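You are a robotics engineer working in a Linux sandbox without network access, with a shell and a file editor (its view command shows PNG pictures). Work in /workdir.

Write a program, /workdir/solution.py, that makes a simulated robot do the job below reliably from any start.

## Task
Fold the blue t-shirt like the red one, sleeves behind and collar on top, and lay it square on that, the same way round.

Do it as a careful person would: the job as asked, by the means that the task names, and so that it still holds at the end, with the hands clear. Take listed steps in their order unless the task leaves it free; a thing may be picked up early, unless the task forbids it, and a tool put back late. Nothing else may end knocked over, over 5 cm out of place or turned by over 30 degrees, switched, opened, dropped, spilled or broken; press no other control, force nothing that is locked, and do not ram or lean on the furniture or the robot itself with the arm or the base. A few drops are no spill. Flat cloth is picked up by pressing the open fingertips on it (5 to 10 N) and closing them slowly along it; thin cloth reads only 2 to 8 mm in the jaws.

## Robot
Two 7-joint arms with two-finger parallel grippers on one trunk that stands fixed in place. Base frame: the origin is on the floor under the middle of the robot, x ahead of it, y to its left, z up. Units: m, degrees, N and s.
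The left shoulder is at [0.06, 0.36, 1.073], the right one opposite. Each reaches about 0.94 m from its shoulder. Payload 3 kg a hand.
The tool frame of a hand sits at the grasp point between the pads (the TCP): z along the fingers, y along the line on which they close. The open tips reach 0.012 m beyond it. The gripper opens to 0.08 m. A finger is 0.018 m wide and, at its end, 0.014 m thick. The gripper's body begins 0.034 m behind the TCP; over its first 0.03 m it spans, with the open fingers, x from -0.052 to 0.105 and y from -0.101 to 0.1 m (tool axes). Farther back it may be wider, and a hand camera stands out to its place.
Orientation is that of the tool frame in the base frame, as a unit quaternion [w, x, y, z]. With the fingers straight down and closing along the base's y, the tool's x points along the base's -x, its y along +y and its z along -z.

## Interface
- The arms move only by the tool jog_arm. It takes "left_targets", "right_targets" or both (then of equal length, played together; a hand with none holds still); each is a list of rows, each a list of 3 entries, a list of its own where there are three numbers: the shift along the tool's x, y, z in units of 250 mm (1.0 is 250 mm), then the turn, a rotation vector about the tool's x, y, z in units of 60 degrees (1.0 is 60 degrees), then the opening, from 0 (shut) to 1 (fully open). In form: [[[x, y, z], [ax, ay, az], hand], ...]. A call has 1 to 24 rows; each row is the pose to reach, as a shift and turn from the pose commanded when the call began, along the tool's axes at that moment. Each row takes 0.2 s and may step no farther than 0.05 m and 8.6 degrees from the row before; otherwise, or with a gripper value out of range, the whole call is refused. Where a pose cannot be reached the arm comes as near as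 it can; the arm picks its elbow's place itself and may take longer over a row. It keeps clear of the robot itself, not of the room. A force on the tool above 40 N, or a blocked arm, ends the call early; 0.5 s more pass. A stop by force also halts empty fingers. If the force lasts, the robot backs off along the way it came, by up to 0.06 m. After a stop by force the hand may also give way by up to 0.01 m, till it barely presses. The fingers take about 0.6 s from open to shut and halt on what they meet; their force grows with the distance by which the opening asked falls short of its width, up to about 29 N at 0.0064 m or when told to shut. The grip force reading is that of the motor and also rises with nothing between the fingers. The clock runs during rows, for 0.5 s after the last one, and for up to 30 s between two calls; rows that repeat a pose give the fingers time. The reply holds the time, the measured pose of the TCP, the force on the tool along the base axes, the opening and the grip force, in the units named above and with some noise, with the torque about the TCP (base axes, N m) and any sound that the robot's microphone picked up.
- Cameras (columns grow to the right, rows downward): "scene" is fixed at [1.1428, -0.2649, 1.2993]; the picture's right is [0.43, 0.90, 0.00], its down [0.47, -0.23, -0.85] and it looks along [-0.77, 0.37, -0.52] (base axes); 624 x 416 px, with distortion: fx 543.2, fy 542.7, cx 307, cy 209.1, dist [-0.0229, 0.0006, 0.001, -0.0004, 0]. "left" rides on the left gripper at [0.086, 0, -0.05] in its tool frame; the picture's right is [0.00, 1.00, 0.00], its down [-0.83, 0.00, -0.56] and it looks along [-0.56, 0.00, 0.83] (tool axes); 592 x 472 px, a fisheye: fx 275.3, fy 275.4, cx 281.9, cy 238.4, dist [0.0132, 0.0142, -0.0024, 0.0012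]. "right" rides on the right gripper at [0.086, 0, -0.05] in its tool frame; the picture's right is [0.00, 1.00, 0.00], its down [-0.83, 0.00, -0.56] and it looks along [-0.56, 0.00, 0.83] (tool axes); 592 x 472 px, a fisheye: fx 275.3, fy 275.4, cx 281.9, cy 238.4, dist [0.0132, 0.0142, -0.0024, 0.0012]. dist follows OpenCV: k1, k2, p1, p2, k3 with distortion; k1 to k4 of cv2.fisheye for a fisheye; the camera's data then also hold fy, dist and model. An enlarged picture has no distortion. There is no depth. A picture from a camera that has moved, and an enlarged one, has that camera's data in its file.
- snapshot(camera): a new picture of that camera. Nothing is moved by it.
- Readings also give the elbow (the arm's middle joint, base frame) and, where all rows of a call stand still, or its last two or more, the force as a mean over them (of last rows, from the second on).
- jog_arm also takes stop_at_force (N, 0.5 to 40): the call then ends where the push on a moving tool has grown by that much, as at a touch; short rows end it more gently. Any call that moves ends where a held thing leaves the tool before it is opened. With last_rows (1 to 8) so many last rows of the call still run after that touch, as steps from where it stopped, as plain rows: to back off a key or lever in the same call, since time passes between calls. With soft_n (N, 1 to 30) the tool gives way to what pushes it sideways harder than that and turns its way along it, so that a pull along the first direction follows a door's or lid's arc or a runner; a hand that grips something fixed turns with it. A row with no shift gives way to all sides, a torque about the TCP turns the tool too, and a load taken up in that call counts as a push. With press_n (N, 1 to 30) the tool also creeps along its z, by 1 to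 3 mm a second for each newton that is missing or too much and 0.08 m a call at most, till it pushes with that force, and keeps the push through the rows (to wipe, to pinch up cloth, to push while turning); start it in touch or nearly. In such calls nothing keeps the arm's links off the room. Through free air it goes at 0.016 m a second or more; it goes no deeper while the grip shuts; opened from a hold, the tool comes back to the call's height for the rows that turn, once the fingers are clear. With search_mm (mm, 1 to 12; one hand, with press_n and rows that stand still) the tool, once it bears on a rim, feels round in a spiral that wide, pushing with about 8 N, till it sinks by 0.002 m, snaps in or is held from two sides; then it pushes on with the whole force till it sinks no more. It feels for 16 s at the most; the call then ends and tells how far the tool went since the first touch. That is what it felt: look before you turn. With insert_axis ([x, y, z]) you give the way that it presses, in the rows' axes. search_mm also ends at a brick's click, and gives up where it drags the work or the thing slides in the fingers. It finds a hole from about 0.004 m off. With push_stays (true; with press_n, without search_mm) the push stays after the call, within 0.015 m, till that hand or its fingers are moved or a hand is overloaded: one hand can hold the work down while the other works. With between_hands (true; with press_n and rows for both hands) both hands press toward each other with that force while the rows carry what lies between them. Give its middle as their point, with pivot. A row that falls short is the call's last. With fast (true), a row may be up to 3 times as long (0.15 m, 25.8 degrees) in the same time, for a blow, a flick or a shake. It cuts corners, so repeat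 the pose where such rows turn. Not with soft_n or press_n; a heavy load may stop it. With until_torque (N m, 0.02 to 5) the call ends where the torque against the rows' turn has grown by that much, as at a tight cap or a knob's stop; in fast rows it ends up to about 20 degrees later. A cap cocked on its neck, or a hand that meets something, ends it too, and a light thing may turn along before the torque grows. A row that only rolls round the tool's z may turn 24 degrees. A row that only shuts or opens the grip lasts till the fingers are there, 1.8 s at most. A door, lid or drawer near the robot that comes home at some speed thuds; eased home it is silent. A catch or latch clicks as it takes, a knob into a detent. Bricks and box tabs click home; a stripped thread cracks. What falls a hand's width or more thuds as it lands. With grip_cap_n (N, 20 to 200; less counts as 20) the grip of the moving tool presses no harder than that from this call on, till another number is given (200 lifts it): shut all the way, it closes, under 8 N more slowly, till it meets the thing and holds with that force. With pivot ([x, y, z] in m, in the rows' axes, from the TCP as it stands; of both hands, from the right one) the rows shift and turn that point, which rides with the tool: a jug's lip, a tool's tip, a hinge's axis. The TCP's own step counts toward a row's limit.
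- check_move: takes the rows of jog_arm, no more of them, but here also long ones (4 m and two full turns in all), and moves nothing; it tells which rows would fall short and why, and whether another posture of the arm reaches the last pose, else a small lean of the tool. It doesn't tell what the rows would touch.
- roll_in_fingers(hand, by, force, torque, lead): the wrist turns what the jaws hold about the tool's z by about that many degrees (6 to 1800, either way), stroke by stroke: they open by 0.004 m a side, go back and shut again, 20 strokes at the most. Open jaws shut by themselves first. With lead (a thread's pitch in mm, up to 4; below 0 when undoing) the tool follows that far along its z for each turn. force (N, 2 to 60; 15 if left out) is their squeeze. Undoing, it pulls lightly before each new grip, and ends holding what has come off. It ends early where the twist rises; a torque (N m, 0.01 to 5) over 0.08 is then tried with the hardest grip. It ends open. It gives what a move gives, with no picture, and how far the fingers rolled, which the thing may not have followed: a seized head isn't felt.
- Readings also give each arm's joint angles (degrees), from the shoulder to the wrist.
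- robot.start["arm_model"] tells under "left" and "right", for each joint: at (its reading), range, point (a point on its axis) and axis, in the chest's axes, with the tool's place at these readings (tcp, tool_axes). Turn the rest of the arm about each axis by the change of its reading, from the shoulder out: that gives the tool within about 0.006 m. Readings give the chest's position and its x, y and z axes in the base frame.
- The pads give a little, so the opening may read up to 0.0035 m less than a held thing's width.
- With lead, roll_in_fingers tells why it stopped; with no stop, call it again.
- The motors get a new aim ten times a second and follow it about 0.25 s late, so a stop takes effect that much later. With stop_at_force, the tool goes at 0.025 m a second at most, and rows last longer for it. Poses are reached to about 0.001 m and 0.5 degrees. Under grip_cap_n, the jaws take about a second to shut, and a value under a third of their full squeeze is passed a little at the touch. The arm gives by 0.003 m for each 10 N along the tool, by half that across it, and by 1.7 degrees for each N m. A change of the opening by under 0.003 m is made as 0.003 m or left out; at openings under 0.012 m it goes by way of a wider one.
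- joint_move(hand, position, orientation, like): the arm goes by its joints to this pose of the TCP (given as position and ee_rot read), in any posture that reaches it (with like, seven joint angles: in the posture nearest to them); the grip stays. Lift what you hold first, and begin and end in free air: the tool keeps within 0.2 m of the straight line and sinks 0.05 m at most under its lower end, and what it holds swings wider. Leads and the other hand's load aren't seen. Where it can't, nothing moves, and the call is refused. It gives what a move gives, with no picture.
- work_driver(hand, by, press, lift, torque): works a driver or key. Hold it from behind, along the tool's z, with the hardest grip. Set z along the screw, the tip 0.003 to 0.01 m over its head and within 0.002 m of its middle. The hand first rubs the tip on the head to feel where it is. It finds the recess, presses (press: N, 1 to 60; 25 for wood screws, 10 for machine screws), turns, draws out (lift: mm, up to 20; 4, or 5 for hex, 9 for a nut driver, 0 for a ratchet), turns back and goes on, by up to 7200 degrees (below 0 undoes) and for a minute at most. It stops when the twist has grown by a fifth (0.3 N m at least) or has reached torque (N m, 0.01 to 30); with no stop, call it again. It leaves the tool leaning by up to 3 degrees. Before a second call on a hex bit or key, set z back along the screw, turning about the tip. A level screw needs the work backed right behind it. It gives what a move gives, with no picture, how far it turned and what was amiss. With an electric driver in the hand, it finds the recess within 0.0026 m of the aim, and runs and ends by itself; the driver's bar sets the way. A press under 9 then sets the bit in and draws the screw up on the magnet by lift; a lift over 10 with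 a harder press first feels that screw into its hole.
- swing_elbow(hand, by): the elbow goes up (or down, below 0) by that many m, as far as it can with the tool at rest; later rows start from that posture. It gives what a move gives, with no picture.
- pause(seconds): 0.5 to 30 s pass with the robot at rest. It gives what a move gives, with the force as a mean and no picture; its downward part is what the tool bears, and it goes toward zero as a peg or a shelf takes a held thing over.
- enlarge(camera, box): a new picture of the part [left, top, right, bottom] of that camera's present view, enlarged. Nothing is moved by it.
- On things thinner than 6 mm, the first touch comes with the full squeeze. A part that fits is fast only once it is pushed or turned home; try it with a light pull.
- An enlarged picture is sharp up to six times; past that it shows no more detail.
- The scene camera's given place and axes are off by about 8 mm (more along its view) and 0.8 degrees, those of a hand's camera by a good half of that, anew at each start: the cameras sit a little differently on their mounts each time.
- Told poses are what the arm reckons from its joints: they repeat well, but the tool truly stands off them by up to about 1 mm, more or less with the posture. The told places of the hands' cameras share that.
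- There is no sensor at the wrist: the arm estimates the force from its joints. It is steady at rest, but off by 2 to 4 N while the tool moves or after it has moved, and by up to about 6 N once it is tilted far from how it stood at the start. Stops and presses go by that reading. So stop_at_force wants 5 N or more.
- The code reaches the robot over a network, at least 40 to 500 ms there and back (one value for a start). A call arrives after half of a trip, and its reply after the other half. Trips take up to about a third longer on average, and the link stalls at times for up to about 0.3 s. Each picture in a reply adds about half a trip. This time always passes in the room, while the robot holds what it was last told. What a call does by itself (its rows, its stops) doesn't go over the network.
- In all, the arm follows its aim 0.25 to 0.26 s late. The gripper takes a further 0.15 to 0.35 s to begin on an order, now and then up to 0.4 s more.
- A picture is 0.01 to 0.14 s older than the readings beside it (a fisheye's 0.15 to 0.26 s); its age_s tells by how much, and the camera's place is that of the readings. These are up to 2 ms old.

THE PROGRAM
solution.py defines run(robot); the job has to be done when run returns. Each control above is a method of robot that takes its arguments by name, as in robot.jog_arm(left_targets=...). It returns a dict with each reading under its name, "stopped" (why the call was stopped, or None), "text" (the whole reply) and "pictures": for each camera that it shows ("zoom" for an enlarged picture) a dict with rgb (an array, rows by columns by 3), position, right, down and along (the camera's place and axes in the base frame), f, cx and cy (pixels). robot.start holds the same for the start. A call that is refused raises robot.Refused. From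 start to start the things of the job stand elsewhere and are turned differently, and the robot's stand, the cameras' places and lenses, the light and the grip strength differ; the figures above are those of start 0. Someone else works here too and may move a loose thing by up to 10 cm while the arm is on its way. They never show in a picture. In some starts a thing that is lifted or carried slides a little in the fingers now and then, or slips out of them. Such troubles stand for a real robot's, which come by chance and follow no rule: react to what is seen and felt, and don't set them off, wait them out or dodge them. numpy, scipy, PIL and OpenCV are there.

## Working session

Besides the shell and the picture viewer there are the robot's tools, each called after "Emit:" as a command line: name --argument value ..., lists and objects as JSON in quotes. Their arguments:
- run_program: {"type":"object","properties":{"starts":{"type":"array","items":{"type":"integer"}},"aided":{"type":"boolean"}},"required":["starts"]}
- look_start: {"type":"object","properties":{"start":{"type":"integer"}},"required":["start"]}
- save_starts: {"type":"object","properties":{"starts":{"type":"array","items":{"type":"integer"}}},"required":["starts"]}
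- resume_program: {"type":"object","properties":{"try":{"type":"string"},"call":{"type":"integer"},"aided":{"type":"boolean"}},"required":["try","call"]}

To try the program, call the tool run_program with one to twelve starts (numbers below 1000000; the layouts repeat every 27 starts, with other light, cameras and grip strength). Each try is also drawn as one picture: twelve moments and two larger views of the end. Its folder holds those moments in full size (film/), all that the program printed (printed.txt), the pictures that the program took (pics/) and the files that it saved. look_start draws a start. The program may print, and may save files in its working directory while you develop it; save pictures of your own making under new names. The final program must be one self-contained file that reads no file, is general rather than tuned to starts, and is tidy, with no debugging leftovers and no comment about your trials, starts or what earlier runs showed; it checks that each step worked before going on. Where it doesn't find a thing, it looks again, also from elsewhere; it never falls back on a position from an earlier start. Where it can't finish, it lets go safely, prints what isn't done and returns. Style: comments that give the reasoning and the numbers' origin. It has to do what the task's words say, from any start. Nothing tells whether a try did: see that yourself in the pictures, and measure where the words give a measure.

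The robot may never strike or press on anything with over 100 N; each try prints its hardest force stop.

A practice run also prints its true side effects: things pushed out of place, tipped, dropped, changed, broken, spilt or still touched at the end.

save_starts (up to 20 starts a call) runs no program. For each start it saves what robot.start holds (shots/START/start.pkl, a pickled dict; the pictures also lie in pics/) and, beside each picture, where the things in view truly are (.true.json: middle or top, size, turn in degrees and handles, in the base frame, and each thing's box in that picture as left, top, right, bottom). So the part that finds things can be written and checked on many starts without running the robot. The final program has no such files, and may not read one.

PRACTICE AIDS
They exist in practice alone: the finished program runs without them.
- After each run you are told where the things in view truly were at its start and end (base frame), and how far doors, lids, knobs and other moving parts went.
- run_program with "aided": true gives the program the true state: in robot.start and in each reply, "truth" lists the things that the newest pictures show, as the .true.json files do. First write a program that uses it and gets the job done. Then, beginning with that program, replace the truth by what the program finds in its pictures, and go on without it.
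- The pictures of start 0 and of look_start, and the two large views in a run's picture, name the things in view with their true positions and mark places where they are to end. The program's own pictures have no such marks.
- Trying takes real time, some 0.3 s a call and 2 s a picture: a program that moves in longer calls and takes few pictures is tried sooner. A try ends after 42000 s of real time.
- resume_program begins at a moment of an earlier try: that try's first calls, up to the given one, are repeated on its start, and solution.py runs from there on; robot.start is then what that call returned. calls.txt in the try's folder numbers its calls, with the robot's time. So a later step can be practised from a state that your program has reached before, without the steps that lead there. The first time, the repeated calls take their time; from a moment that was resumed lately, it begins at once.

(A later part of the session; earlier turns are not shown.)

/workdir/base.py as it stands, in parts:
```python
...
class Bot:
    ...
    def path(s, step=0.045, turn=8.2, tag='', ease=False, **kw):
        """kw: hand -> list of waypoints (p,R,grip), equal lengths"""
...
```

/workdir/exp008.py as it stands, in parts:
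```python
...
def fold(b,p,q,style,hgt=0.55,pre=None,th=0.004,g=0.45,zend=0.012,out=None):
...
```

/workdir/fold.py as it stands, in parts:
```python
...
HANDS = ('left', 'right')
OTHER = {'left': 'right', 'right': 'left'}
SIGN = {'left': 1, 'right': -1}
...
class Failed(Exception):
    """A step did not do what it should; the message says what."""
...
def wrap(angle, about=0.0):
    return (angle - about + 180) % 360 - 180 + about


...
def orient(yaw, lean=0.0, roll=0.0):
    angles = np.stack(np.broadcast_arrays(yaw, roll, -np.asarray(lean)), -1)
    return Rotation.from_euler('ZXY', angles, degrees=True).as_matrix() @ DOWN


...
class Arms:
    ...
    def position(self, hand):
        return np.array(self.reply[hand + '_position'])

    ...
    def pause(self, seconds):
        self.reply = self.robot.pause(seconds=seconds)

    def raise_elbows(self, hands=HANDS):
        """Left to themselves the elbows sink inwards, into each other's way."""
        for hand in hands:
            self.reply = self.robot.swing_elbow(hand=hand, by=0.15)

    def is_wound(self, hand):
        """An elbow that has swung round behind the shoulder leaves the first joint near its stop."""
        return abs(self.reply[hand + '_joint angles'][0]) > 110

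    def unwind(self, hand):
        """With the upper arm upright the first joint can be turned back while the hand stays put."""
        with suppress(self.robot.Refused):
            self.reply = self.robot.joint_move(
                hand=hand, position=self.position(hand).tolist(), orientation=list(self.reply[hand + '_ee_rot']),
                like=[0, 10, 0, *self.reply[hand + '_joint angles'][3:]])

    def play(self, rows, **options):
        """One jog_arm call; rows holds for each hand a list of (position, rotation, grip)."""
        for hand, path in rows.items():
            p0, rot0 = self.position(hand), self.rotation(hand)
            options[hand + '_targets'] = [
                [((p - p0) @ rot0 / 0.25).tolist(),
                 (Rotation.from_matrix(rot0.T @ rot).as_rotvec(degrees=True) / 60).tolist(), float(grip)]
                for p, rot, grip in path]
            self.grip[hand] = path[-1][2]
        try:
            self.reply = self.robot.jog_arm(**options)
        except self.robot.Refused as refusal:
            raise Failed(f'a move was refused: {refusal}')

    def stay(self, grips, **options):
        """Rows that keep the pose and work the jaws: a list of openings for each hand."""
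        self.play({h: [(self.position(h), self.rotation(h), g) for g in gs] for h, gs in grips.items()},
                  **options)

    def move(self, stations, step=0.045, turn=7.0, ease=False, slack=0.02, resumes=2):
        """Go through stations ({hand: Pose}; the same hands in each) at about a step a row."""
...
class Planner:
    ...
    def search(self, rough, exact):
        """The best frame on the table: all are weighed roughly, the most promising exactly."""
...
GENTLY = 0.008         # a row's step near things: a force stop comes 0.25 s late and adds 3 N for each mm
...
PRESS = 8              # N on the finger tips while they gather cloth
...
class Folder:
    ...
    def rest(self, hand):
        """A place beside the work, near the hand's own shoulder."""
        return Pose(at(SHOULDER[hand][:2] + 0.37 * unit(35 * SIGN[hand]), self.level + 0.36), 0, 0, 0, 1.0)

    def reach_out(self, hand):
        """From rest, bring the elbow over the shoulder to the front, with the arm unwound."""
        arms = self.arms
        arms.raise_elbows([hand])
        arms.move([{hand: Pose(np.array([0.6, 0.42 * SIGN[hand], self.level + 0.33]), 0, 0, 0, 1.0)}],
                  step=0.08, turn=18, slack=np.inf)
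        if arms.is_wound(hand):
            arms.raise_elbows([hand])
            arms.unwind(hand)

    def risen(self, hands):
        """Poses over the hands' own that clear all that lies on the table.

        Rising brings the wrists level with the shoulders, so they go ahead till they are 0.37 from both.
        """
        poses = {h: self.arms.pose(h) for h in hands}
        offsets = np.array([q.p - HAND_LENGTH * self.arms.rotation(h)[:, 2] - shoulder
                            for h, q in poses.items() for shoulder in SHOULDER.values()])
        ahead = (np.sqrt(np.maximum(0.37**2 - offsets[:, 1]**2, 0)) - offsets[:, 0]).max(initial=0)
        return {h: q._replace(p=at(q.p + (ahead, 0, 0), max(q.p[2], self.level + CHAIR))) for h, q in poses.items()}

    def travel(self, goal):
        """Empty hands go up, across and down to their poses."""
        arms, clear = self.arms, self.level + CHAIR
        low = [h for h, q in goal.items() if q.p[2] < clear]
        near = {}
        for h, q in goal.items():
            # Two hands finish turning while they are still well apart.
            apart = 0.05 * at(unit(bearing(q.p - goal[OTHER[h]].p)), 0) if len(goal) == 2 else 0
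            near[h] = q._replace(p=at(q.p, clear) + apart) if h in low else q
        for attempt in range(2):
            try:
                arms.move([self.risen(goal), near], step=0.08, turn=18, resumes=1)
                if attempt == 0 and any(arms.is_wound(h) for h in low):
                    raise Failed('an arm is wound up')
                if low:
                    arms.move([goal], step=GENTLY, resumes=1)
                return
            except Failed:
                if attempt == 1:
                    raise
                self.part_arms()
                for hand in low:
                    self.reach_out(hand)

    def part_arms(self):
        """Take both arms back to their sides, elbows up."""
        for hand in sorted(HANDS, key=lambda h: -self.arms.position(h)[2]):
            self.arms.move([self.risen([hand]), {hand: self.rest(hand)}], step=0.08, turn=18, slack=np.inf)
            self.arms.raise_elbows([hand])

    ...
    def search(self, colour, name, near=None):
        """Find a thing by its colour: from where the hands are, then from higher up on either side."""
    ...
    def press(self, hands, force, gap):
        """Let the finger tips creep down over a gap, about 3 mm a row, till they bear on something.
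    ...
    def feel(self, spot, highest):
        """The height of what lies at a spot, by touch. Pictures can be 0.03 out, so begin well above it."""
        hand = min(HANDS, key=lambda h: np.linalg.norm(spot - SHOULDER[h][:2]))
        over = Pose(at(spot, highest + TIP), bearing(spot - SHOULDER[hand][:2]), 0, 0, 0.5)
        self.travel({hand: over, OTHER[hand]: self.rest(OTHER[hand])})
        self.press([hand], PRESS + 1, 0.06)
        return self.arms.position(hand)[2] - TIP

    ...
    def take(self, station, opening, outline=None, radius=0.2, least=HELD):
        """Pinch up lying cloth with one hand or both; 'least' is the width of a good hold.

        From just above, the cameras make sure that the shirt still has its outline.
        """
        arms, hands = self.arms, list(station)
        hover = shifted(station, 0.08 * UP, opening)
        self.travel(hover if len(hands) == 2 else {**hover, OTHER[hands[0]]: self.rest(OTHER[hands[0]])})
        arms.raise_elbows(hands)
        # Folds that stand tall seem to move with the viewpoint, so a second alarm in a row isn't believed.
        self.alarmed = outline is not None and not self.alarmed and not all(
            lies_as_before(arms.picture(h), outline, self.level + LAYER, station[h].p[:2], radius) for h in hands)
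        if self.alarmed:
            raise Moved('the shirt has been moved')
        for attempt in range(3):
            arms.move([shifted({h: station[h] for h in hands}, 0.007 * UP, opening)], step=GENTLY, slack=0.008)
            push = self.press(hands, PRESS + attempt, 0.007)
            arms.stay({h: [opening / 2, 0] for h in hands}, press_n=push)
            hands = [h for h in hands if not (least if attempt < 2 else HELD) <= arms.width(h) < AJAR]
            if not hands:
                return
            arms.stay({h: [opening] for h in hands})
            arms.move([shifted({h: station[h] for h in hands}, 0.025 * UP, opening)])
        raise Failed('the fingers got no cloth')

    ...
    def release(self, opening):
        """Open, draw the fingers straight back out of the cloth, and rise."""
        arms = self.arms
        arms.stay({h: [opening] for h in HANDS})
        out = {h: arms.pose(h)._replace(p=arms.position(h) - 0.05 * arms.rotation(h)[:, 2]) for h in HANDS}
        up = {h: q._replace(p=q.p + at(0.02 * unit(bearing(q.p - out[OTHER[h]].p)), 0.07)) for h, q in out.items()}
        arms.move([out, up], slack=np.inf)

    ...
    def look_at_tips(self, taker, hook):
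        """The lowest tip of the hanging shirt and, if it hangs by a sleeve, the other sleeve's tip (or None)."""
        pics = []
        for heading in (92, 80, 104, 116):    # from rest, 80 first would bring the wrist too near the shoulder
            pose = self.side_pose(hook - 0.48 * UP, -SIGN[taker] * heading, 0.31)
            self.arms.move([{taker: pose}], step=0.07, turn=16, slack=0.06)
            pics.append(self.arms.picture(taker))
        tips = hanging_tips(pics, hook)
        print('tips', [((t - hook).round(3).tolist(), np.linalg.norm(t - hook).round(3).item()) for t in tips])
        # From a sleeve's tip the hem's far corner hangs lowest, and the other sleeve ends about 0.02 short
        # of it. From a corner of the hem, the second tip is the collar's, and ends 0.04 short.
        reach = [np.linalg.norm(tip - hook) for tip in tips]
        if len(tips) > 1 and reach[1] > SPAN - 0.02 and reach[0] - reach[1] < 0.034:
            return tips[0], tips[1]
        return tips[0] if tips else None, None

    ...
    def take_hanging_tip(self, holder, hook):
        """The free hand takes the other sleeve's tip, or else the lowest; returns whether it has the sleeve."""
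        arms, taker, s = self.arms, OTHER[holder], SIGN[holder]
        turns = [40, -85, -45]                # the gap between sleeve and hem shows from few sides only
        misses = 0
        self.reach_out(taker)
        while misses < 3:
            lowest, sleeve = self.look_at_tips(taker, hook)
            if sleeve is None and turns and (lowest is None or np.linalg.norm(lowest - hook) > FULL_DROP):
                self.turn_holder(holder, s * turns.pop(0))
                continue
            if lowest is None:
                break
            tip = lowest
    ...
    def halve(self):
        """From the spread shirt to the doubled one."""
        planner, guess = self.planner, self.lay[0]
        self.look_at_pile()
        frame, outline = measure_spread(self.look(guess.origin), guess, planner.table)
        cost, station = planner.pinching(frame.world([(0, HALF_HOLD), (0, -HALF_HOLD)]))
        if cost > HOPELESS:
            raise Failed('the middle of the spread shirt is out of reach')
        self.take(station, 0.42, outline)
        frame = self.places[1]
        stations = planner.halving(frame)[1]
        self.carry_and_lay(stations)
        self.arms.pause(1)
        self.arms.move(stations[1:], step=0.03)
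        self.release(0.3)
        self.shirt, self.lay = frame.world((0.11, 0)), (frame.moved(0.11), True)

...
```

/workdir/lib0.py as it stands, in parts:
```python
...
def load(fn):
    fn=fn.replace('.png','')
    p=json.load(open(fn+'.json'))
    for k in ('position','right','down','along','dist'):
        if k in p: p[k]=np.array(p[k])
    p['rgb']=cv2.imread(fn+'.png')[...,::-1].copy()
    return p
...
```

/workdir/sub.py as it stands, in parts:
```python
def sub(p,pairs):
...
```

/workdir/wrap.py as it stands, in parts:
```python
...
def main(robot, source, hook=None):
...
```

```bash
cd /workdir && cat > t46.py <<'EOF'
import glob,re,sys,numpy as np
num=lambda s:[float(x) for x in re.findall(r'-?\d+\.?\d*',s)]
def parse(l): return [(num(a),num(b)) for a,b in re.findall(r' [lr]\[([^]]*)\] F\S+ w\S+ e\[([^]]*)\]',l)]
for f in sorted(glob.glob('runs/0[23]*/log.txt')):
    if int(f[5:8])<26: continue
    L=[l for l in open(f).read().split('\n') if re.match(r'\d+ \[',l)]
    for i,l in enumerate(L):
        if re.search(r'(halve|stack|take_cuff)>take>move',l) and 'raise_elbows' in L[i-1]:
            P=parse(l)
            if len(P[0][1])<5: continue
            tr=[x for x in L[:i] if 'travel>move' in x][-2:]
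            for h in (0,1):
                if P[h][0][2]<0.9 and (P[h][1][4]<0 or abs(P[h][1][3])>85):
                    print(f[5:17],int(f[14:17])%27,l.split()[3][:12],'lr'[h],P[h][0],'near',parse(tr[0])[h][1][3:],'hover',parse(tr[1])[h][1][3:],'raised',parse(L[i-1])[h][1][3:],'down',P[h][1])
EOF
python3 t46.py | sed 's/\.0\b//g'; sed -n 118,131p runs/039_start772/log.txt | grep -v picture | sed 's/, /,/g; s/>move//' | cut -c1-200
```

```text
026_start334 10 stack>take>m r [0.608, -0.104, 0.76] near [-88, -22] hover [-108, -41] raised [-126, -32] down [0.24, -0.15, 1.25, -123, -44]
038_start717 15 spread>take_ l [0.488, -0.095, 0.869] near [-99, -21] hover [-98, -27] raised [-105, -25] down [0.14, 0.13, 1.29, -98, -35]
039_start734 5 stack>take>m r [0.561, -0.362, 0.759] near [117, -32] hover [110, -55] raised [110, -55] down [0.25, -0.59, 1.19, 116, -61]
039_start772 16 stack>take>m r [0.503, -0.133, 0.761] near [-37, -18] hover [-102, -24] raised [-111, -21] down [0.18, -0.14, 1.28, -107, -38]
114 [2992] t=207.6 halve>take>stay n2 l[0.565,-0.043,0.744] F8.4 w0.0037 e[0.28,0.18,1.23,39,46] r[0.756,-0.237,0.745] F8.0 w0.0051 e[0.36,-0.34,1.19,2,55] 
115 [3156] t=212.3 halve>carry_and_lay n18 l[0.627,0.06,1.017] F-0.6 w0.0035 e[0.2,0.25,1.35,42,17] r[0.824,-0.137,1.014] F-2.9 w0.0034 e[0.32,-0.35,1.27,-4,39] 
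116 [3195] t=213.9 halve>pause n0 l[0.627,0.06,1.017] F-0.6 w0.0035 e[0.2,0.25,1.35,42,17] r[0.824,-0.137,1.014] F-2.7 w0.0034 e[0.32,-0.35,1.27,-4,39] 
117 [3273] t=217.3 halve n13 l[0.46,-0.108,0.757] F-1.1 w0.0035 e[0.21,0.13,1.25,58,43] r[0.657,-0.305,0.757] F-1.0 w0.0034 e[0.32,-0.45,1.25,-27,44] 
118 [3302] t=219.2 halve>release>stay n1 l[0.46,-0.108,0.757] F-0.9 w0.0237 e[0.21,0.13,1.25,58,43] r[0.656,-0.306,0.757] F-1.5 w0.0243 e[0.32,-0.45,1.25,-28,44] 
119 [3309] t=220.6 halve>release n3 l[0.43,-0.109,0.871] F0.0 w0.0237 e[0.17,0.18,1.32,59,27] r[0.655,-0.336,0.872] F-4.0 w0.0243 e[0.25,-0.45,1.32,-41,28] 
120 [3311] t=223.2 stack>look_at_pile>look>travel n9F l[0.556,0.163,1.018] F0.1 w0.08 e[0.19,0.3,1.37,32,11] r[0.364,-0.572,1.091] F-3.5 w0.0795 e[0.06,-0.21,1.36,-71,-39] 
121 [3312] t=224.2 stack>look_at_pile>look>pause n0 l[0.556,0.162,1.018] F0.1 w0.08 e[0.19,0.3,1.37,32,11] r[0.364,-0.573,1.091] F-3.3 w0.0795 e[0.06,-0.21,1.36,-71,-39] 
123 [3315] t=227.4 stack>look>travel n7F l[0.364,0.571,1.092] F-0.3 w0.08 e[-0.09,0.42,1.36,5,-40] r[0.692,-0.162,1.076] F-2.2 w0.0795 e[0.28,-0.21,1.26,-129,-46] 
124 [3316] t=228.5 stack>look>pause n0 l[0.364,0.571,1.092] F-0.2 w0.08 e[-0.09,0.42,1.36,5,-40] r[0.692,-0.162,1.076] F-2.3 w0.0795 e[0.28,-0.21,1.26,-129,-46] 
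doubled: 0.235 long,fold 0.060 below the print,collar at [ 0.163 -0.003]
126 [3320] t=232.3 stack>take>travel n9F l[0.658,0.017,0.952] F0.4 w0.052 e[0.25,0.21,1.29,47,36] r[0.468,-0.166,0.951] F-2.3 w0.0515 e[0.05,-0.26,1.38,-37,-18] 
```

```bash
cd /workdir && sed -n 92,146p runs/039_start734/log.txt | grep -v "picture\|>pause\|press" | sed 's/, /,/g; s/>move//; s/ F[-0-9.]* w[0-9.]*//g; s/look_at_pile>look>/lap>/' | cut -c1-170; grep -h "unwind" runs/03[089]*/log.txt | wc -l
```

```text
91 [1909] t=180.6 halve n13 l[0.392,-0.295,0.758] e[0.16,0.06,1.17,75,58] r[0.358,-0.57,0.756] e[0.3,-0.22,1.25,46,50] 
92 [1955] t=181.6 halve>release>stay n1 l[0.392,-0.295,0.759] e[0.16,0.06,1.17,75,58] r[0.357,-0.57,0.756] e[0.3,-0.22,1.25,46,50] 
93 [2019] t=184.1 halve>release n3 l[0.38,-0.288,0.847] e[0.02,0.05,1.15,110,68] r[0.332,-0.586,0.871] e[0.22,-0.17,1.28,69,49]  !! left hand out of reach,approached as f
94 [2020] t=185.2 stack>lap>travel n13F l[0.396,-0.288,0.862] e[0.03,0.04,1.15,108,69] r[0.393,-0.586,0.911] e[0.2,-0.17,1.3,73,47]  !! left hand out of reach,approached 
95 [2022] t=186.2 stack>lap>travel>raise_elbows n0 l[0.396,-0.288,0.861] e[0.03,0.04,1.15,108,69] r[0.393,-0.586,0.911] e[0.2,-0.18,1.31,74,44] 
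96 [2023] t=187.5 stack>lap>travel>raise_elbows n0 l[0.397,-0.288,0.861] e[0.07,0.06,1.2,99,57] r[0.393,-0.586,0.911] e[0.2,-0.18,1.31,74,44] 
97 [2025] t=191.4 stack>lap>travel>move n13F l[0.492,-0.256,0.954] e[0.08,0.04,1.12,102,80] r[0.455,-0.529,0.958] e[0.11,-0.24,1.37,104,26]  !! left hand out of reach,app
98 [2027] t=193.5 stack>lap>travel>part_arms n5F l[0.492,-0.256,0.954] e[0.08,0.04,1.12,102,80] r[0.363,-0.572,1.09] e[0.12,-0.16,1.32,89,50] 
99 [2028] t=195.1 stack>lap>travel>part_arms>raise_elbows n0 l[0.492,-0.256,0.954] e[0.08,0.04,1.12,102,80] r[0.363,-0.573,1.09] e[0.02,-0.25,1.38,122,35] 
100 [2031] t=198.8 stack>lap>travel>part_arms n11F l[0.366,0.571,1.092] e[0.16,0.14,1.3,82,56] r[0.363,-0.572,1.09] e[0.02,-0.25,1.38,122,35] 
101 [2032] t=200.6 stack>lap>travel>part_arms>raise_elbows n0 l[0.366,0.571,1.093] e[0.01,0.26,1.38,126,34] r[0.363,-0.572,1.09] e[0.02,-0.25,1.38,122,35] 
102 [2034] t=203.4 stack>lap>travel n7F l[0.362,0.572,1.09] e[0.04,0.23,1.37,114,37] r[0.497,-0.085,1.016] e[0.1,-0.17,1.34,102,30] 
105 [2039] t=207.5 stack>look>travel n5F l[0.363,0.574,1.09] e[0.06,0.2,1.36,106,40] r[0.545,-0.457,1.075] e[0.18,-0.27,1.36,70,22] 
doubled: 0.235 long,fold 0.059 below the print,collar at [ 0.161 -0.006]
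108 [2046] t=212.4 stack>take>travel n12F l[0.348,-0.291,0.955] e[-0.01,0.05,1.15,117,74] r[0.609,-0.368,0.95] e[0.22,-0.52,1.31,114,-36]  !! left hand out of reach,appro
109 [2047] t=214.8 stack>take>travel>raise_elbows n0 l[0.348,-0.291,0.955] e[0.13,0.12,1.29,78,35] r[0.61,-0.368,0.95] e[0.22,-0.52,1.31,114,-36] 
110 [2049] t=216.7 stack>take>travel>raise_elbows n0 l[0.348,-0.291,0.955] e[0.13,0.12,1.29,78,35] r[0.61,-0.368,0.95] e[0.22,-0.39,1.36,155,-15] 
111 [2050] t=218.3 stack>take>travel>move n1 l[0.348,-0.332,0.95] e[0.14,0.1,1.25,78,42] r[0.61,-0.371,0.95] e[0.22,-0.4,1.36,155,-15] 
112 [2051] t=219.9 stack>take>travel>part_arms n13F l[0.424,-0.33,0.95] e[0.17,0.09,1.21,71,50] r[0.61,-0.371,0.95] e[0.22,-0.4,1.36,155,-15]  !! left hand out of reach,a
113 [2052] t=220.9 stack>take>travel>part_arms>raise_elbows n0 l[0.424,-0.33,0.95] e[0.17,0.09,1.21,71,50] r[0.61,-0.371,0.95] e[0.22,-0.4,1.36,155,-15] 
114 [2054] t=221.9 stack>take>travel>part_arms n10F l[0.423,-0.33,0.95] e[0.17,0.09,1.21,71,50] r[0.576,-0.398,0.968] e[0.17,-0.38,1.38,155,-7]  !! right hand out of reac
115 [2055] t=222.9 stack>take>travel>part_arms>raise_elbows n0 l[0.424,-0.33,0.95] e[0.17,0.09,1.21,71,50] r[0.576,-0.398,0.969] e[0.17,-0.38,1.38,155,-7] 
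116 [2056] t=223.8 stack>take>travel>reach_out>raise_elbows n0 l[0.424,-0.33,0.95] e[0.17,0.09,1.21,71,50] r[0.576,-0.398,0.969] e[0.17,-0.38,1.38,155,-7] 
117 [2057] t=224.7 stack>take>travel>reach_out n10F l[0.424,-0.33,0.95] e[0.17,0.09,1.21,71,50] r[0.576,-0.398,0.969] e[0.17,-0.38,1.38,155,-7]  !! left hand out of reach
118 [2057] t=225.6 stack>take>travel>reach_out>raise_elbows n0 l[0.424,-0.33,0.95] e[0.17,0.09,1.21,71,50] r[0.576,-0.398,0.969] e[0.17,-0.38,1.38,155,-7] 
119 [2059] t=228.1 stack>take>travel>reach_out n9F l[0.424,-0.33,0.95] e[0.17,0.09,1.21,71,50] r[0.6,-0.42,1.059] e[0.14,-0.37,1.39,119,0] 
120 [2060] t=229.0 stack>take>travel>reach_out>raise_elbows n0 l[0.424,-0.33,0.95] e[0.17,0.09,1.21,71,50] r[0.6,-0.419,1.059] e[0.14,-0.37,1.39,119,0] 
121 [2063] t=233.3 stack>take>travel>reach_out>unwind n0 l[0.424,-0.33,0.95] e[0.17,0.09,1.21,71,50] r[0.6,-0.418,1.06] e[0.14,-0.37,1.39,119,0] 
122 [2065] t=236.0 stack>take>travel n10F l[0.348,-0.332,0.951] e[0.14,0.1,1.25,77,42] r[0.611,-0.37,0.95] e[0.22,-0.5,1.32,117,-32] 
123 [2069] t=240.7 stack>take>travel n17 l[0.397,-0.338,0.831] e[0.17,0.07,1.17,72,58] r[0.559,-0.362,0.832] e[0.23,-0.59,1.23,110,-55] 
124 [2070] t=241.7 stack>take>raise_elbows n0 l[0.396,-0.338,0.831] e[0.17,0.07,1.17,72,58] r[0.56,-0.362,0.832] e[0.23,-0.59,1.23,110,-55] 
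125 [2071] t=242.6 stack>take>raise_elbows n0 l[0.396,-0.338,0.831] e[0.17,0.07,1.17,72,58] r[0.559,-0.362,0.832] e[0.23,-0.59,1.23,110,-55] 
128 [2097] t=245.9 stack>take n10 l[0.397,-0.339,0.759] e[0.18,0.06,1.13,71,66] r[0.561,-0.362,0.759] e[0.25,-0.59,1.19,116,-61] 
132 [2528] t=256.9 stack>take>stay n2 l[0.399,-0.34,0.747] e[0.18,0.06,1.12,71,68] r[0.558,-0.362,0.747] e[0.26,-0.59,1.19,116,-62] 
133 [2708] t=261.6 stack>carry_and_lay n20 l[0.355,-0.069,1.132] e[0.07,0.38,1.4,70,-17] r[0.524,-0.091,1.132] e[0.22,-0.44,1.34,128,-32] 
136 [2852] t=265.5 stack n9 l[0.336,-0.216,0.956] e[0.12,0.18,1.34,78,22] r[0.501,-0.238,0.955] e[0.19,-0.55,1.3,105,-44] 
137 [3013] t=268.9 stack n10 l[0.361,-0.031,0.793] e[0.23,0.22,1.32,32,28] r[0.527,-0.054,0.797] e[0.39,-0.37,1.11,164,-80] 
138 [3138] t=271.8 stack>release>stay n1 l[0.36,-0.031,0.794] e[0.22,0.22,1.32,33,27] r[0.527,-0.054,0.797] e[0.39,-0.37,1.11,164,-80] 
139 [3184] t=272.8 stack>release n3 l[0.353,-0.016,0.826] e[0.2,0.25,1.35,28,20] r[0.533,-0.042,0.82] e[0.38,-0.37,1.03,164,-99]  !! right hand out of reach,approached as
140 [3210] t=276.9 check>look>travel n12F l[0.51,-0.128,1.075] e[0.3,0.25,1.27,10,42] r[0.36,-0.572,1.091] e[-0.1,-0.62,1.19,45,-78] 
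parcel: edges off by [-0.002 -0.009  0.007 -0.002],size by [0.01  0.008],collar by -0.009,sticks out by 0.007,fills 0.89 of its rectangle
2
```

```bash
cd /workdir && grep -h -A1 "^before\|^after\|^refused" runs/02[78]*/log.txt | grep "^before\|^after\|^refused" | cut -c1-120; grep -B1 "unwind" runs/0[23][0-9]*/log.txt | grep -v "^--" | sed 's/, /,/g; s/>move//; s/ F[-0-9.]* w[0-9.]*//g; s/runs.//; s/.log.txt//; s/spread>take_hanging_tip>//' | cut -c1-200 | tail -20; python3 - <<'EOF'
import pickle
s=pickle.load(open('shots/0/start.pkl','rb'))
for h in ('left','right'): print([(j['at'],j['range']) for j in s['arm_model'][h]['joints']] if 'joints' in s['arm_model'][h] else s['arm_model'][h].keys())
EOF
cat kin.py | head -40
```

```text
031_start7-297 [299] t=521.2 raise_elbows n0 l[0.599,0.419,1.059] e[0.14,0.37,1.39,-122,1] r[0.6,-0.419,1.061] e[0.14,-0.37,1.39,-110,1] 
031_start7:298 [301] t=525.1 unwind n0 l[0.599,0.419,1.059] e[0.14,0.37,1.39,-122,1] r[0.6,-0.419,1.061] e[0.14,-0.37,1.39,-95,0] 
031_start7-311 [312] t=546.4 raise_elbows n0 l[0.6,0.42,1.06] e[0.14,0.37,1.39,-112,0] r[0.36,-0.571,1.092] e[-0.03,-0.3,1.38,-34,-34] 
031_start7:312 [314] t=550.9 unwind n0 l[0.6,0.42,1.06] e[0.14,0.37,1.39,-112,0] r[0.36,-0.572,1.091] e[-0.03,-0.3,1.38,-34,-34] 
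031_start7-339 [343] t=604.9 raise_elbows n0 l[0.6,0.42,1.06] e[0.14,0.37,1.39,-110,1] r[0.365,-0.572,1.086] e[-0.02,-0.3,1.38,-36,-32] 
031_start7:340 [345] t=609.3 unwind n0 l[0.6,0.42,1.06] e[0.14,0.37,1.39,-110,1] r[0.365,-0.572,1.087] e[-0.02,-0.3,1.38,-36,-32] 
031_start7-355 [357] t=632.2 raise_elbows n0 l[0.6,0.421,1.06] e[0.14,0.37,1.39,-113,0] r[0.36,-0.57,1.09] e[-0.04,-0.32,1.38,-28,-34] 
031_start7:356 [360] t=636.7 unwind n0 l[0.6,0.421,1.06] e[0.14,0.37,1.39,-112,0] r[0.359,-0.57,1.09] e[-0.04,-0.32,1.38,-28,-34] 
031_start7-371 [375] t=661.8 raise_elbows n0 l[0.599,0.42,1.061] e[0.14,0.37,1.39,-113,1] r[0.362,-0.57,1.09] e[-0.05,-0.34,1.38,-19,-34] 
031_start7:372 [377] t=666.3 unwind n0 l[0.599,0.42,1.061] e[0.14,0.37,1.39,-118,1] r[0.362,-0.57,1.089] e[-0.05,-0.34,1.38,-19,-34] 
031_start7-413 [429] t=742.8 raise_elbows n0 l[0.6,0.422,1.06] e[0.14,0.37,1.39,-110,0] r[0.6,-0.42,1.06] e[0.14,-0.37,1.39,-120,0] 
031_start7:414 [431] t=746.8 unwind n0 l[0.6,0.423,1.06] e[0.14,0.37,1.39,-110,1] r[0.6,-0.42,1.06] e[0.14,-0.37,1.39,-120,0] 
031_start7-427 [446] t=769.1 raise_elbows n0 l[0.6,0.42,1.06] e[0.14,0.37,1.39,-111,1] r[0.361,-0.57,1.091] e[-0.11,-0.47,1.33,-164,47] 
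031_start7:428 [448] t=772.9 unwind n0 l[0.601,0.42,1.06] e[0.14,0.37,1.39,-78,0] r[0.361,-0.57,1.091] e[-0.11,-0.47,1.33,-164,47] 
031_start7-548 [604] t=1003.6 raise_elbows n0 l[0.599,0.419,1.06] e[0.14,0.37,1.39,-14,0] r[0.601,-0.42,1.06] e[0.14,-0.37,1.39,-112,-1] 
031_start7:549 [607] t=1008.1 unwind n0 l[0.599,0.419,1.06] e[0.14,0.37,1.39,-14,0] r[0.601,-0.42,1.06] e[0.14,-0.37,1.39,-141,0] 
038_start717-187 [3712] t=344.9 reach_out>raise_elbows n0 l[0.599,0.42,1.061] e[0.14,0.37,1.39,-113,1] r[0.49,-0.099,1.42] e[0.15,-0.31,1.38,20,5] 
038_start717:188 [3764] t=349.7 reach_out>unwind n0 l[0.6,0.419,1.061] e[0.14,0.37,1.39,-99,1] r[0.49,-0.1,1.42] e[0.15,-0.31,1.38,20,5] 
039_start734-120 [2060] t=229.0 stack>take>travel>reach_out>raise_elbows n0 l[0.424,-0.33,0.95] e[0.17,0.09,1.21,71,50] r[0.6,-0.419,1.059] e[0.14,-0.37,1.39,119,0] 
039_start734:121 [2063] t=233.3 stack>take>travel>reach_out>unwind n0 l[0.424,-0.33,0.95] e[0.17,0.09,1.21,71,50] r[0.6,-0.418,1.06] e[0.14,-0.37,1.39,119,0] 
dict_keys(['at', 'range', 'point', 'axis', 'slides', 'tcp', 'tool_axes'])
dict_keys(['at', 'range', 'point', 'axis', 'slides', 'tcp', 'tool_axes'])
import numpy as np
from base import orient, Rot
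def rodr(a,t):
    K=np.array([[0,-a[2],a[1]],[a[2],0,-a[0]],[-a[1],a[0],0]]); return np.eye(3)+np.sin(t)*K+(1-np.cos(t))*K@K
class Arm:
    def __init__(s,m,chest=(0,0,1.073)):
        s.at=np.radians(m['at']); s.lim=np.radians(m['range']); s.pt=np.array(m['point'])+chest
        s.ax=np.array(m['axis']); s.ax/=np.linalg.norm(s.ax,axis=1)[:,None]; s.tcp=np.array(m['tcp'])+chest; s.R=np.array(m['tool_axes']).T
    def fk(s,q):
        R=np.eye(3); t=np.zeros(3); P=[];A=[]
        for i in range(7):
            P.append(R@s.pt[i]+t); A.append(R@s.ax[i])
            Ri=rodr(s.ax[i],q[i]-s.at[i]); t=t+R@(s.pt[i]-Ri@s.pt[i]); R=R@Ri
        p=R@s.tcp+t; P=np.array(P);A=np.array(A)
        return p,R@s.R,np.vstack([np.cross(A,p-P).T,A.T*0.3]),P
    def ik(s,q,p,R,n=30):
        q=q.copy(); mid=s.lim.mean(1); half=(s.lim[:,1]-s.lim[:,0])/2
        for _ in range(n):
            pp,RR,J,_=s.fk(q); e=np.r_[p-pp,0.3*Rot.from_matrix(R@RR.T).as_rotvec()]
            Ji=J.T@np.linalg.inv(J@J.T+1e-3*np.eye(6))
            g=-0.1*((q-mid)/half)**3
            q=np.clip(q+Ji@e+(np.eye(7)-np.linalg.pinv(J)@J)@g,s.lim[:,0],s.lim[:,1])
        pp,RR,J,P=s.fk(q)
        return q,np.linalg.norm(p-pp),np.degrees(Rot.from_matrix(R@RR.T).magnitude()),P
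    def go(s,q,p,R):
        p0,R0,_,_=s.fk(q); rv=Rot.from_matrix(R0.T@R).as_rotvec()
        for k in np.linspace(0.1,1,10): q,e,a,P=s.ik(q,p0+(np.array(p)-p0)*k,R0@Rot.from_rotvec(rv*k).as_matrix(),6)
        return s.ik(q,np.array(p),R)
if __name__=='__main__':
    import pickle
    d=pickle.load(open('shots/0/start.pkl','rb'))
    A={h:Arm(d['arm_model'][h]) for h in ('left','right')}
    for h,p,o in [('left',[0.4,0.4,1.15],(-55,70)),('right',[.45,-.1,1.45],(90,0)),('right',[.45,-.1,1.45],(0,0)),('right',[.45,-.1,1.45],(170,0)),('right',[.45,-.1,1.45],(-90,0)),('left',[.45,-.1,.97],(-50,90)),('left',[.45,-.1,.97],(-90,90)),('left',[.45,-.1,.97],(-20,90)),('left',[.45,-.1,.97],(-50,75)),('left',[.45,-.1,1.17],(-50,90)),('left',[.45,.15,.97],(-90,90)),('left',[.35,.1,.97],(-70,80)),('left',[.55,0,.97],(-60,80)),('left',[.45,.1,1.45],(-170,0)),('left',[.45,.1,1.45],(100,0))]:
        q,e,a,P=A[h].go(A[h].at,p,orient(*o)); print(h,p,o,np.degrees(q).round(),round(e,3),round(a,1),'elbow',P[3].round(2),'wrist',P[4].round(2))
    import json
    print(np.degrees(A['right'].go(A['right'].at,[0.6592, -0.0204, 1.0008],orient(30,0))[0]).round(), 'real [19.1, 29.0, 12.8, 89.0, -6.9, 63.0, 3.5]')grep: runs/02[78]*/log.txt: No such file or directory
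```

```bash
cd /workdir && cat >> hooks.py <<'EOF'

def jm_test(F,robot,k):
    f=F.Folder(robot); f.level=0.73; a=f.arms; rng=np.random.default_rng(k)
    J=lambda h:np.round(a.reply[h+'_joint angles']).astype(int).tolist()
    def jm(h,p,yaw,like):
        x,y,z,w=F.Rotation.from_matrix(F.orient(yaw)).as_quat(); b=J(h); t=a.reply['t']
        try:
            a.reply=robot.joint_move(hand=h,position=list(map(float,p)),orientation=[w,x,y,z],like=list(map(float,like)))
            print('JM',h,p,'like',like,b,'->',J(h),round(a.reply['t']-t,1),a.reply['stopped'])
        except robot.Refused as e: print('JM',h,p,like,b,'refused',e)
    f.part_arms()
    for h in F.HANDS:
        s=F.SIGN[h]
        for p,like in (([0.6,0.42*s,1.06],[0,5,0,112,0,63,0]),([0.68,0.42*s,1.03],[0,20,0,100,0,60,0]),([0.62,0.42*s,0.96],[0,15,0,115,0,50,0]),(f.rest(h).p.round(2).tolist(),[0,-33,20*s,147,0,63,30*s])):
            for w in (130,-130):
                jm(h,[0.68,0.3*s,1.03],0,[w,-30,-w,100,0,60,0])
                jm(h,p,0,like)
        f.part_arms()
    return True
EOF
cat > solution.py <<'EOF'
import sys
sys.path.insert(0,'/workdir')
import wrap, hooks
def run(robot): wrap.main(robot,open('/workdir/fold.py').read(),hooks.jm_test)
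EOF
```

```text
(no output)
```

Emit:
run_program --starts '[0]' --aided true

```text
start 0: the program ran to its end; ended at 172 s after 44 calls; force stops 0; side effects: none; picture: runs/040_start0/film.png
truly, at the start (base frame, m): blue t-shirt middle [0.666, -0.018, 0.752], its own corners (two of the hem, then the upper outer ends) [[0.659, -0.073, 0.733], [0.663, -0.012, 0.732], [0.736, -0.023, 0.731], [0.545, 0.006, 0.732]], the middle of its top edge [0.661, 0.039, 0.732], 22% lying open; folded red t-shirt middle [0.528, 0.227, 0.761], turned -61.0 degrees; folded white t-shirt middle [0.534, 0.229, 0.74], turned -62.0 degrees
truly, at the end (base frame, m): blue t-shirt middle [0.666, -0.018, 0.752], its own corners (two of the hem, then the upper outer ends) [[0.659, -0.073, 0.733], [0.663, -0.012, 0.732], [0.736, -0.023, 0.731], [0.545, 0.006, 0.732]], the middle of its top edge [0.661, 0.039, 0.732], 22% lying open
```

```bash
cd /workdir && grep -v "^[0-9]* \[" runs/040_start0/log.txt | sed 's/, /,/g' | cut -c1-230
```

```text
JM left [0.68,0.3,1.03] like [130,-30,-130,100,0,60,0] [-25,-33,-9,147,-5,65,-30] -> [140,-23,-128,104,-20,63,19] 5.5 None
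JM left [0.6,0.42,1.06] like [0,5,0,112,0,63,0] [140,-23,-128,104,-20,63,19] -> [12,0,-18,120,0,60,-6] 4.9 None
JM left [0.68,0.3,1.03] like [-130,-30,130,100,0,60,0] [12,0,-18,120,0,60,-6] -> [-130,-22,130,104,19,62,-7] 5.1 None
JM left [0.6,0.42,1.06] like [0,5,0,112,0,63,0] [-130,-22,130,104,19,62,-7] -> [-20,0,14,120,0,59,-6] 4.6 None
JM left [0.68,0.3,1.03] like [130,-30,-130,100,0,60,0] [-20,0,14,120,0,59,-6] -> [140,-23,-128,104,-20,63,19] 5.3 None
JM left [0.68,0.42,1.03] like [0,20,0,100,0,60,0] [140,-23,-128,104,-20,63,19] -> [-3,15,-2,105,1,60,-6] 4.9 None
JM left [0.68,0.3,1.03] like [-130,-30,130,100,0,60,0] [-3,15,-2,105,1,60,-6] -> [-130,-22,130,104,19,62,-7] 4.6 None
JM left [0.68,0.42,1.03] like [0,20,0,100,0,60,0] [-130,-22,130,104,19,62,-7] -> [-5,15,-1,105,0,60,-6] 4.5 None
JM left [0.68,0.3,1.03] like [130,-30,-130,100,0,60,0] [-5,15,-1,105,0,60,-6] -> [139,-23,-128,104,-20,63,18] 4.9 None
JM left [0.62,0.42,0.96] like [0,15,0,115,0,50,0] [139,-23,-128,104,-20,63,18] -> [-3,10,-3,123,1,47,-7] 4.9 None
JM left [0.68,0.3,1.03] like [-130,-30,130,100,0,60,0] [-3,10,-3,123,1,47,-7] -> [-130,-22,130,105,19,62,-7] 4.6 None
JM left [0.62,0.42,0.96] like [0,15,0,115,0,50,0] [-130,-22,130,105,19,62,-7] -> [-5,10,-1,123,0,47,-6] 4.6 None
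JM left [0.68,0.3,1.03] like [130,-30,-130,100,0,60,0] [-5,10,-1,123,0,47,-6] -> [139,-23,-128,104,-20,62,18] 4.8 None
JM left [0.36,0.57,1.09] like [0,-33,20,147,0,63,30] [139,-23,-128,104,-20,62,18] -> [0,-39,-31,147,-20,69,-18] 4.8 None
JM left [0.68,0.3,1.03] like [-130,-30,130,100,0,60,0] [0,-39,-31,147,-20,69,-18] -> [-130,-22,130,104,19,62,-7] 5.4 None
JM left [0.36,0.57,1.09] like [0,-33,20,147,0,63,30] [-130,-22,130,104,19,62,-7] -> [0,-39,-31,147,-20,69,-17] 5.4 None
JM right [0.68,-0.3,1.03] like [130,-30,-130,100,0,60,0] [-20,-34,-13,148,-8,66,-28] -> [139,-23,-128,104,-20,62,18] 5.3 None
JM right [0.6,-0.42,1.06] like [0,5,0,112,0,63,0] [139,-23,-128,104,-20,62,18] -> [15,0,-21,120,0,60,-6] 4.9 None
JM right [0.68,-0.3,1.03] like [-130,-30,130,100,0,60,0] [15,0,-21,120,0,60,-6] -> [-130,-22,130,104,19,62,-7] 5.1 None
JM right [0.6,-0.42,1.06] like [0,5,0,112,0,63,0] [-130,-22,130,104,19,62,-7] -> [-19,0,13,120,0,60,-6] 4.6 None
JM right [0.68,-0.3,1.03] like [130,-30,-130,100,0,60,0] [-19,0,13,120,0,60,-6] -> [139,-23,-128,105,-20,62,19] 5.3 None
JM right [0.68,-0.42,1.03] like [0,20,0,100,0,60,0] [139,-23,-128,105,-20,62,19] -> [-3,15,-3,105,1,60,-6] 4.9 None
JM right [0.68,-0.3,1.03] like [-130,-30,130,100,0,60,0] [-3,15,-3,105,1,60,-6] -> [-130,-22,130,105,19,62,-7] 4.6 None
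JM right [0.68,-0.42,1.03] like [0,20,0,100,0,60,0] [-130,-22,130,105,19,62,-7] -> [-4,15,-1,105,0,60,-6] 4.6 None
JM right [0.68,-0.3,1.03] like [130,-30,-130,100,0,60,0] [-4,15,-1,105,0,60,-6] -> [140,-23,-128,104,-20,62,18] 4.8 None
JM right [0.62,-0.42,0.96] like [0,15,0,115,0,50,0] [140,-23,-128,104,-20,62,18] -> [-3,11,-3,122,1,47,-7] 4.9 None
JM right [0.68,-0.3,1.03] like [-130,-30,130,100,0,60,0] [-3,11,-3,122,1,47,-7] -> [-130,-22,130,104,19,62,-7] 4.7 None
JM right [0.62,-0.42,0.96] like [0,15,0,115,0,50,0] [-130,-22,130,104,19,62,-7] -> [-5,10,-1,123,0,47,-6] 4.5 None
JM right [0.68,-0.3,1.03] like [130,-30,-130,100,0,60,0] [-5,10,-1,123,0,47,-6] -> [140,-23,-128,104,-20,62,18] 4.9 None
JM right [0.36,-0.57,1.09] like [0,-33,-20,147,0,63,-30] [140,-23,-128,104,-20,62,18] -> [-12,-36,-20,148,-13,67,-24] 5.1 None
JM right [0.68,-0.3,1.03] like [-130,-30,130,100,0,60,0] [-12,-36,-20,148,-13,67,-24] -> [-129,-22,130,104,19,62,-7] 5.1 None
JM right [0.36,-0.57,1.09] like [0,-33,-20,147,0,63,-30] [-129,-22,130,104,19,62,-7] -> [-12,-36,-20,148,-13,66,-24] 5.1 None
```

```bash
cd /workdir && cat > tmp/e1.py <<'EOF'
import sys; sys.path.insert(0,'/workdir')
from sub import sub
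sub('src/c_arms.py',[
(("    def is_wound(self, hand):","    def play(self"),
'''    def is_wound(self, hand):
        """Whether the elbow has gone round the shoulder instead of over it; it then can't be kept high."""
        turn, lean = self.reply[hand + '_joint angles'][:2]
        return abs(turn) > (70 if lean < 0 else 110)

    def unwind(self, hand, p):
        """Go by the joints to a place ahead of the shoulder, with the arm in one upright plane."""
        with suppress(self.robot.Refused):
            self.reply = self.robot.joint_move(hand=hand, position=p.tolist(), orientation=[0, 0, 1, 0],
                                               like=[0, 20, 0, 100, 0, 60, 0])

'''),
])
sub('src/e_steps.py',[
(("    def reach_out(self, hand):","    def risen("),
'''    def reach_out(self, hands):
        """Begin close work from a known posture, whatever the moves before have made of the elbows."""
        for hand in sorted(hands, key=lambda h: SIGN[h] * self.arms.position(h)[1]):     # the inner one first
            self.arms.unwind(hand, np.array([0.68, 0.42 * SIGN[hand], self.level + 0.33]))

'''),
("""                if attempt == 0 and any(arms.is_wound(h) for h in low):
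                    raise Failed('an arm is wound up')
                if low:
                    arms.move([goal], step=GENTLY, resumes=1)
""","""                if low:
                    arms.move([goal], step=GENTLY, resumes=1)
                if attempt == 0 and len(low) == 2 and any(map(arms.is_wound, low)):
                    raise Failed('an arm is wound up')
"""),
("""                for hand in low:
                    self.reach_out(hand)
""","""                self.reach_out(low)
"""),
("        self.reach_out(hand)\n        self.travel({hand: start})","        self.reach_out([hand])\n        self.travel({hand: start})"),
("self.reach_out(taker)","self.reach_out([taker])"),
("""        self.travel(hover if len(hands) == 2 else {**hover, OTHER[hands[0]]: self.rest(OTHER[hands[0]])})
""","""        if len(hands) == 2:
            self.reach_out(hands)
        self.travel({h: hover.get(h) or self.rest(h) for h in HANDS})
"""),
("""        arms.stay({h: [opening] for h in HANDS})
        out =""","""        arms.stay({h: [opening] for h in HANDS})
        arms.raise_elbows()
        out ="""),
("""        self.arms.pause(1)
""","""        self.arms.raise_elbows()              # meanwhile the shirt stops swinging
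"""),
("""        self.press([hand], PRESS + 1, 0.06)
""","""        # A light push creeps slowly enough for a hard top; pushing on from it proves the touch.
        for gap in (0.06, 0):
            self.press([hand], 6, gap)
"""),
])
EOF
python3 tmp/e1.py; python3 -c "import dev"; grep -n "reach_out\|unwind" fold.py; grep -h "look_at_tips>move" runs/039_start779/log.txt | head -4 | sed 's/, /,/g; s/>move//; s/ F[-0-9.]* w[0-9.]*//g' | cut -c1-220
```

```text
722:    def unwind(self, hand, p):
1075:    def reach_out(self, hands):
1078:            self.arms.unwind(hand, np.array([0.68, 0.42 * SIGN[hand], self.level + 0.33]))
1112:                self.reach_out(low)
1245:        self.reach_out([hand])
1281:            self.reach_out(hands)
1436:        self.reach_out([taker])
57 [620] t=106.0 spread>take_hanging_tip>look_at_tips n8F l[0.493,0.099,1.418] e[0.16,0.31,1.38,11,6] r[0.506,-0.212,0.937] e[0.25,-0.35,1.34,13,22] 
59 [644] t=107.0 spread>take_hanging_tip>look_at_tips n1F l[0.495,0.1,1.416] e[0.16,0.31,1.38,11,6] r[0.438,-0.206,0.937] e[0.19,-0.36,1.37,13,10] 
61 [672] t=108.2 spread>take_hanging_tip>look_at_tips n2F l[0.493,0.1,1.418] e[0.16,0.31,1.38,11,6] r[0.568,-0.202,0.937] e[0.3,-0.34,1.29,12,34] 
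63 [695] t=109.2 spread>take_hanging_tip>look_at_tips n1F l[0.492,0.099,1.418] e[0.16,0.31,1.38,11,6] r[0.63,-0.179,0.938] e[0.35,-0.34,1.23,9,47] 
```

```bash
cd /workdir && cat > tmp/e1.py <<'EOF'
import sys; sys.path.insert(0,'/workdir')
from sub import sub
sub('src/e_steps.py',[
("    # from rest, 80 first would bring the wrist too near the shoulder","    # as wide a spread of views as the arm allows"),
])
EOF
python3 tmp/e1.py; python3 -c "import dev"; cat > solution.py <<'EOF'
import sys
sys.path.insert(0,'/workdir')
import wrap
def run(robot): wrap.main(robot,open('/workdir/fold.py').read())
EOF
cp -r src src_041; for s in 788 815 798 802 790 817 799 793 787 797 808 809; do echo -n "$((s%27)) "; done
```

```text
5 5 15 19 7 7 16 10 4 14 25 26 
```

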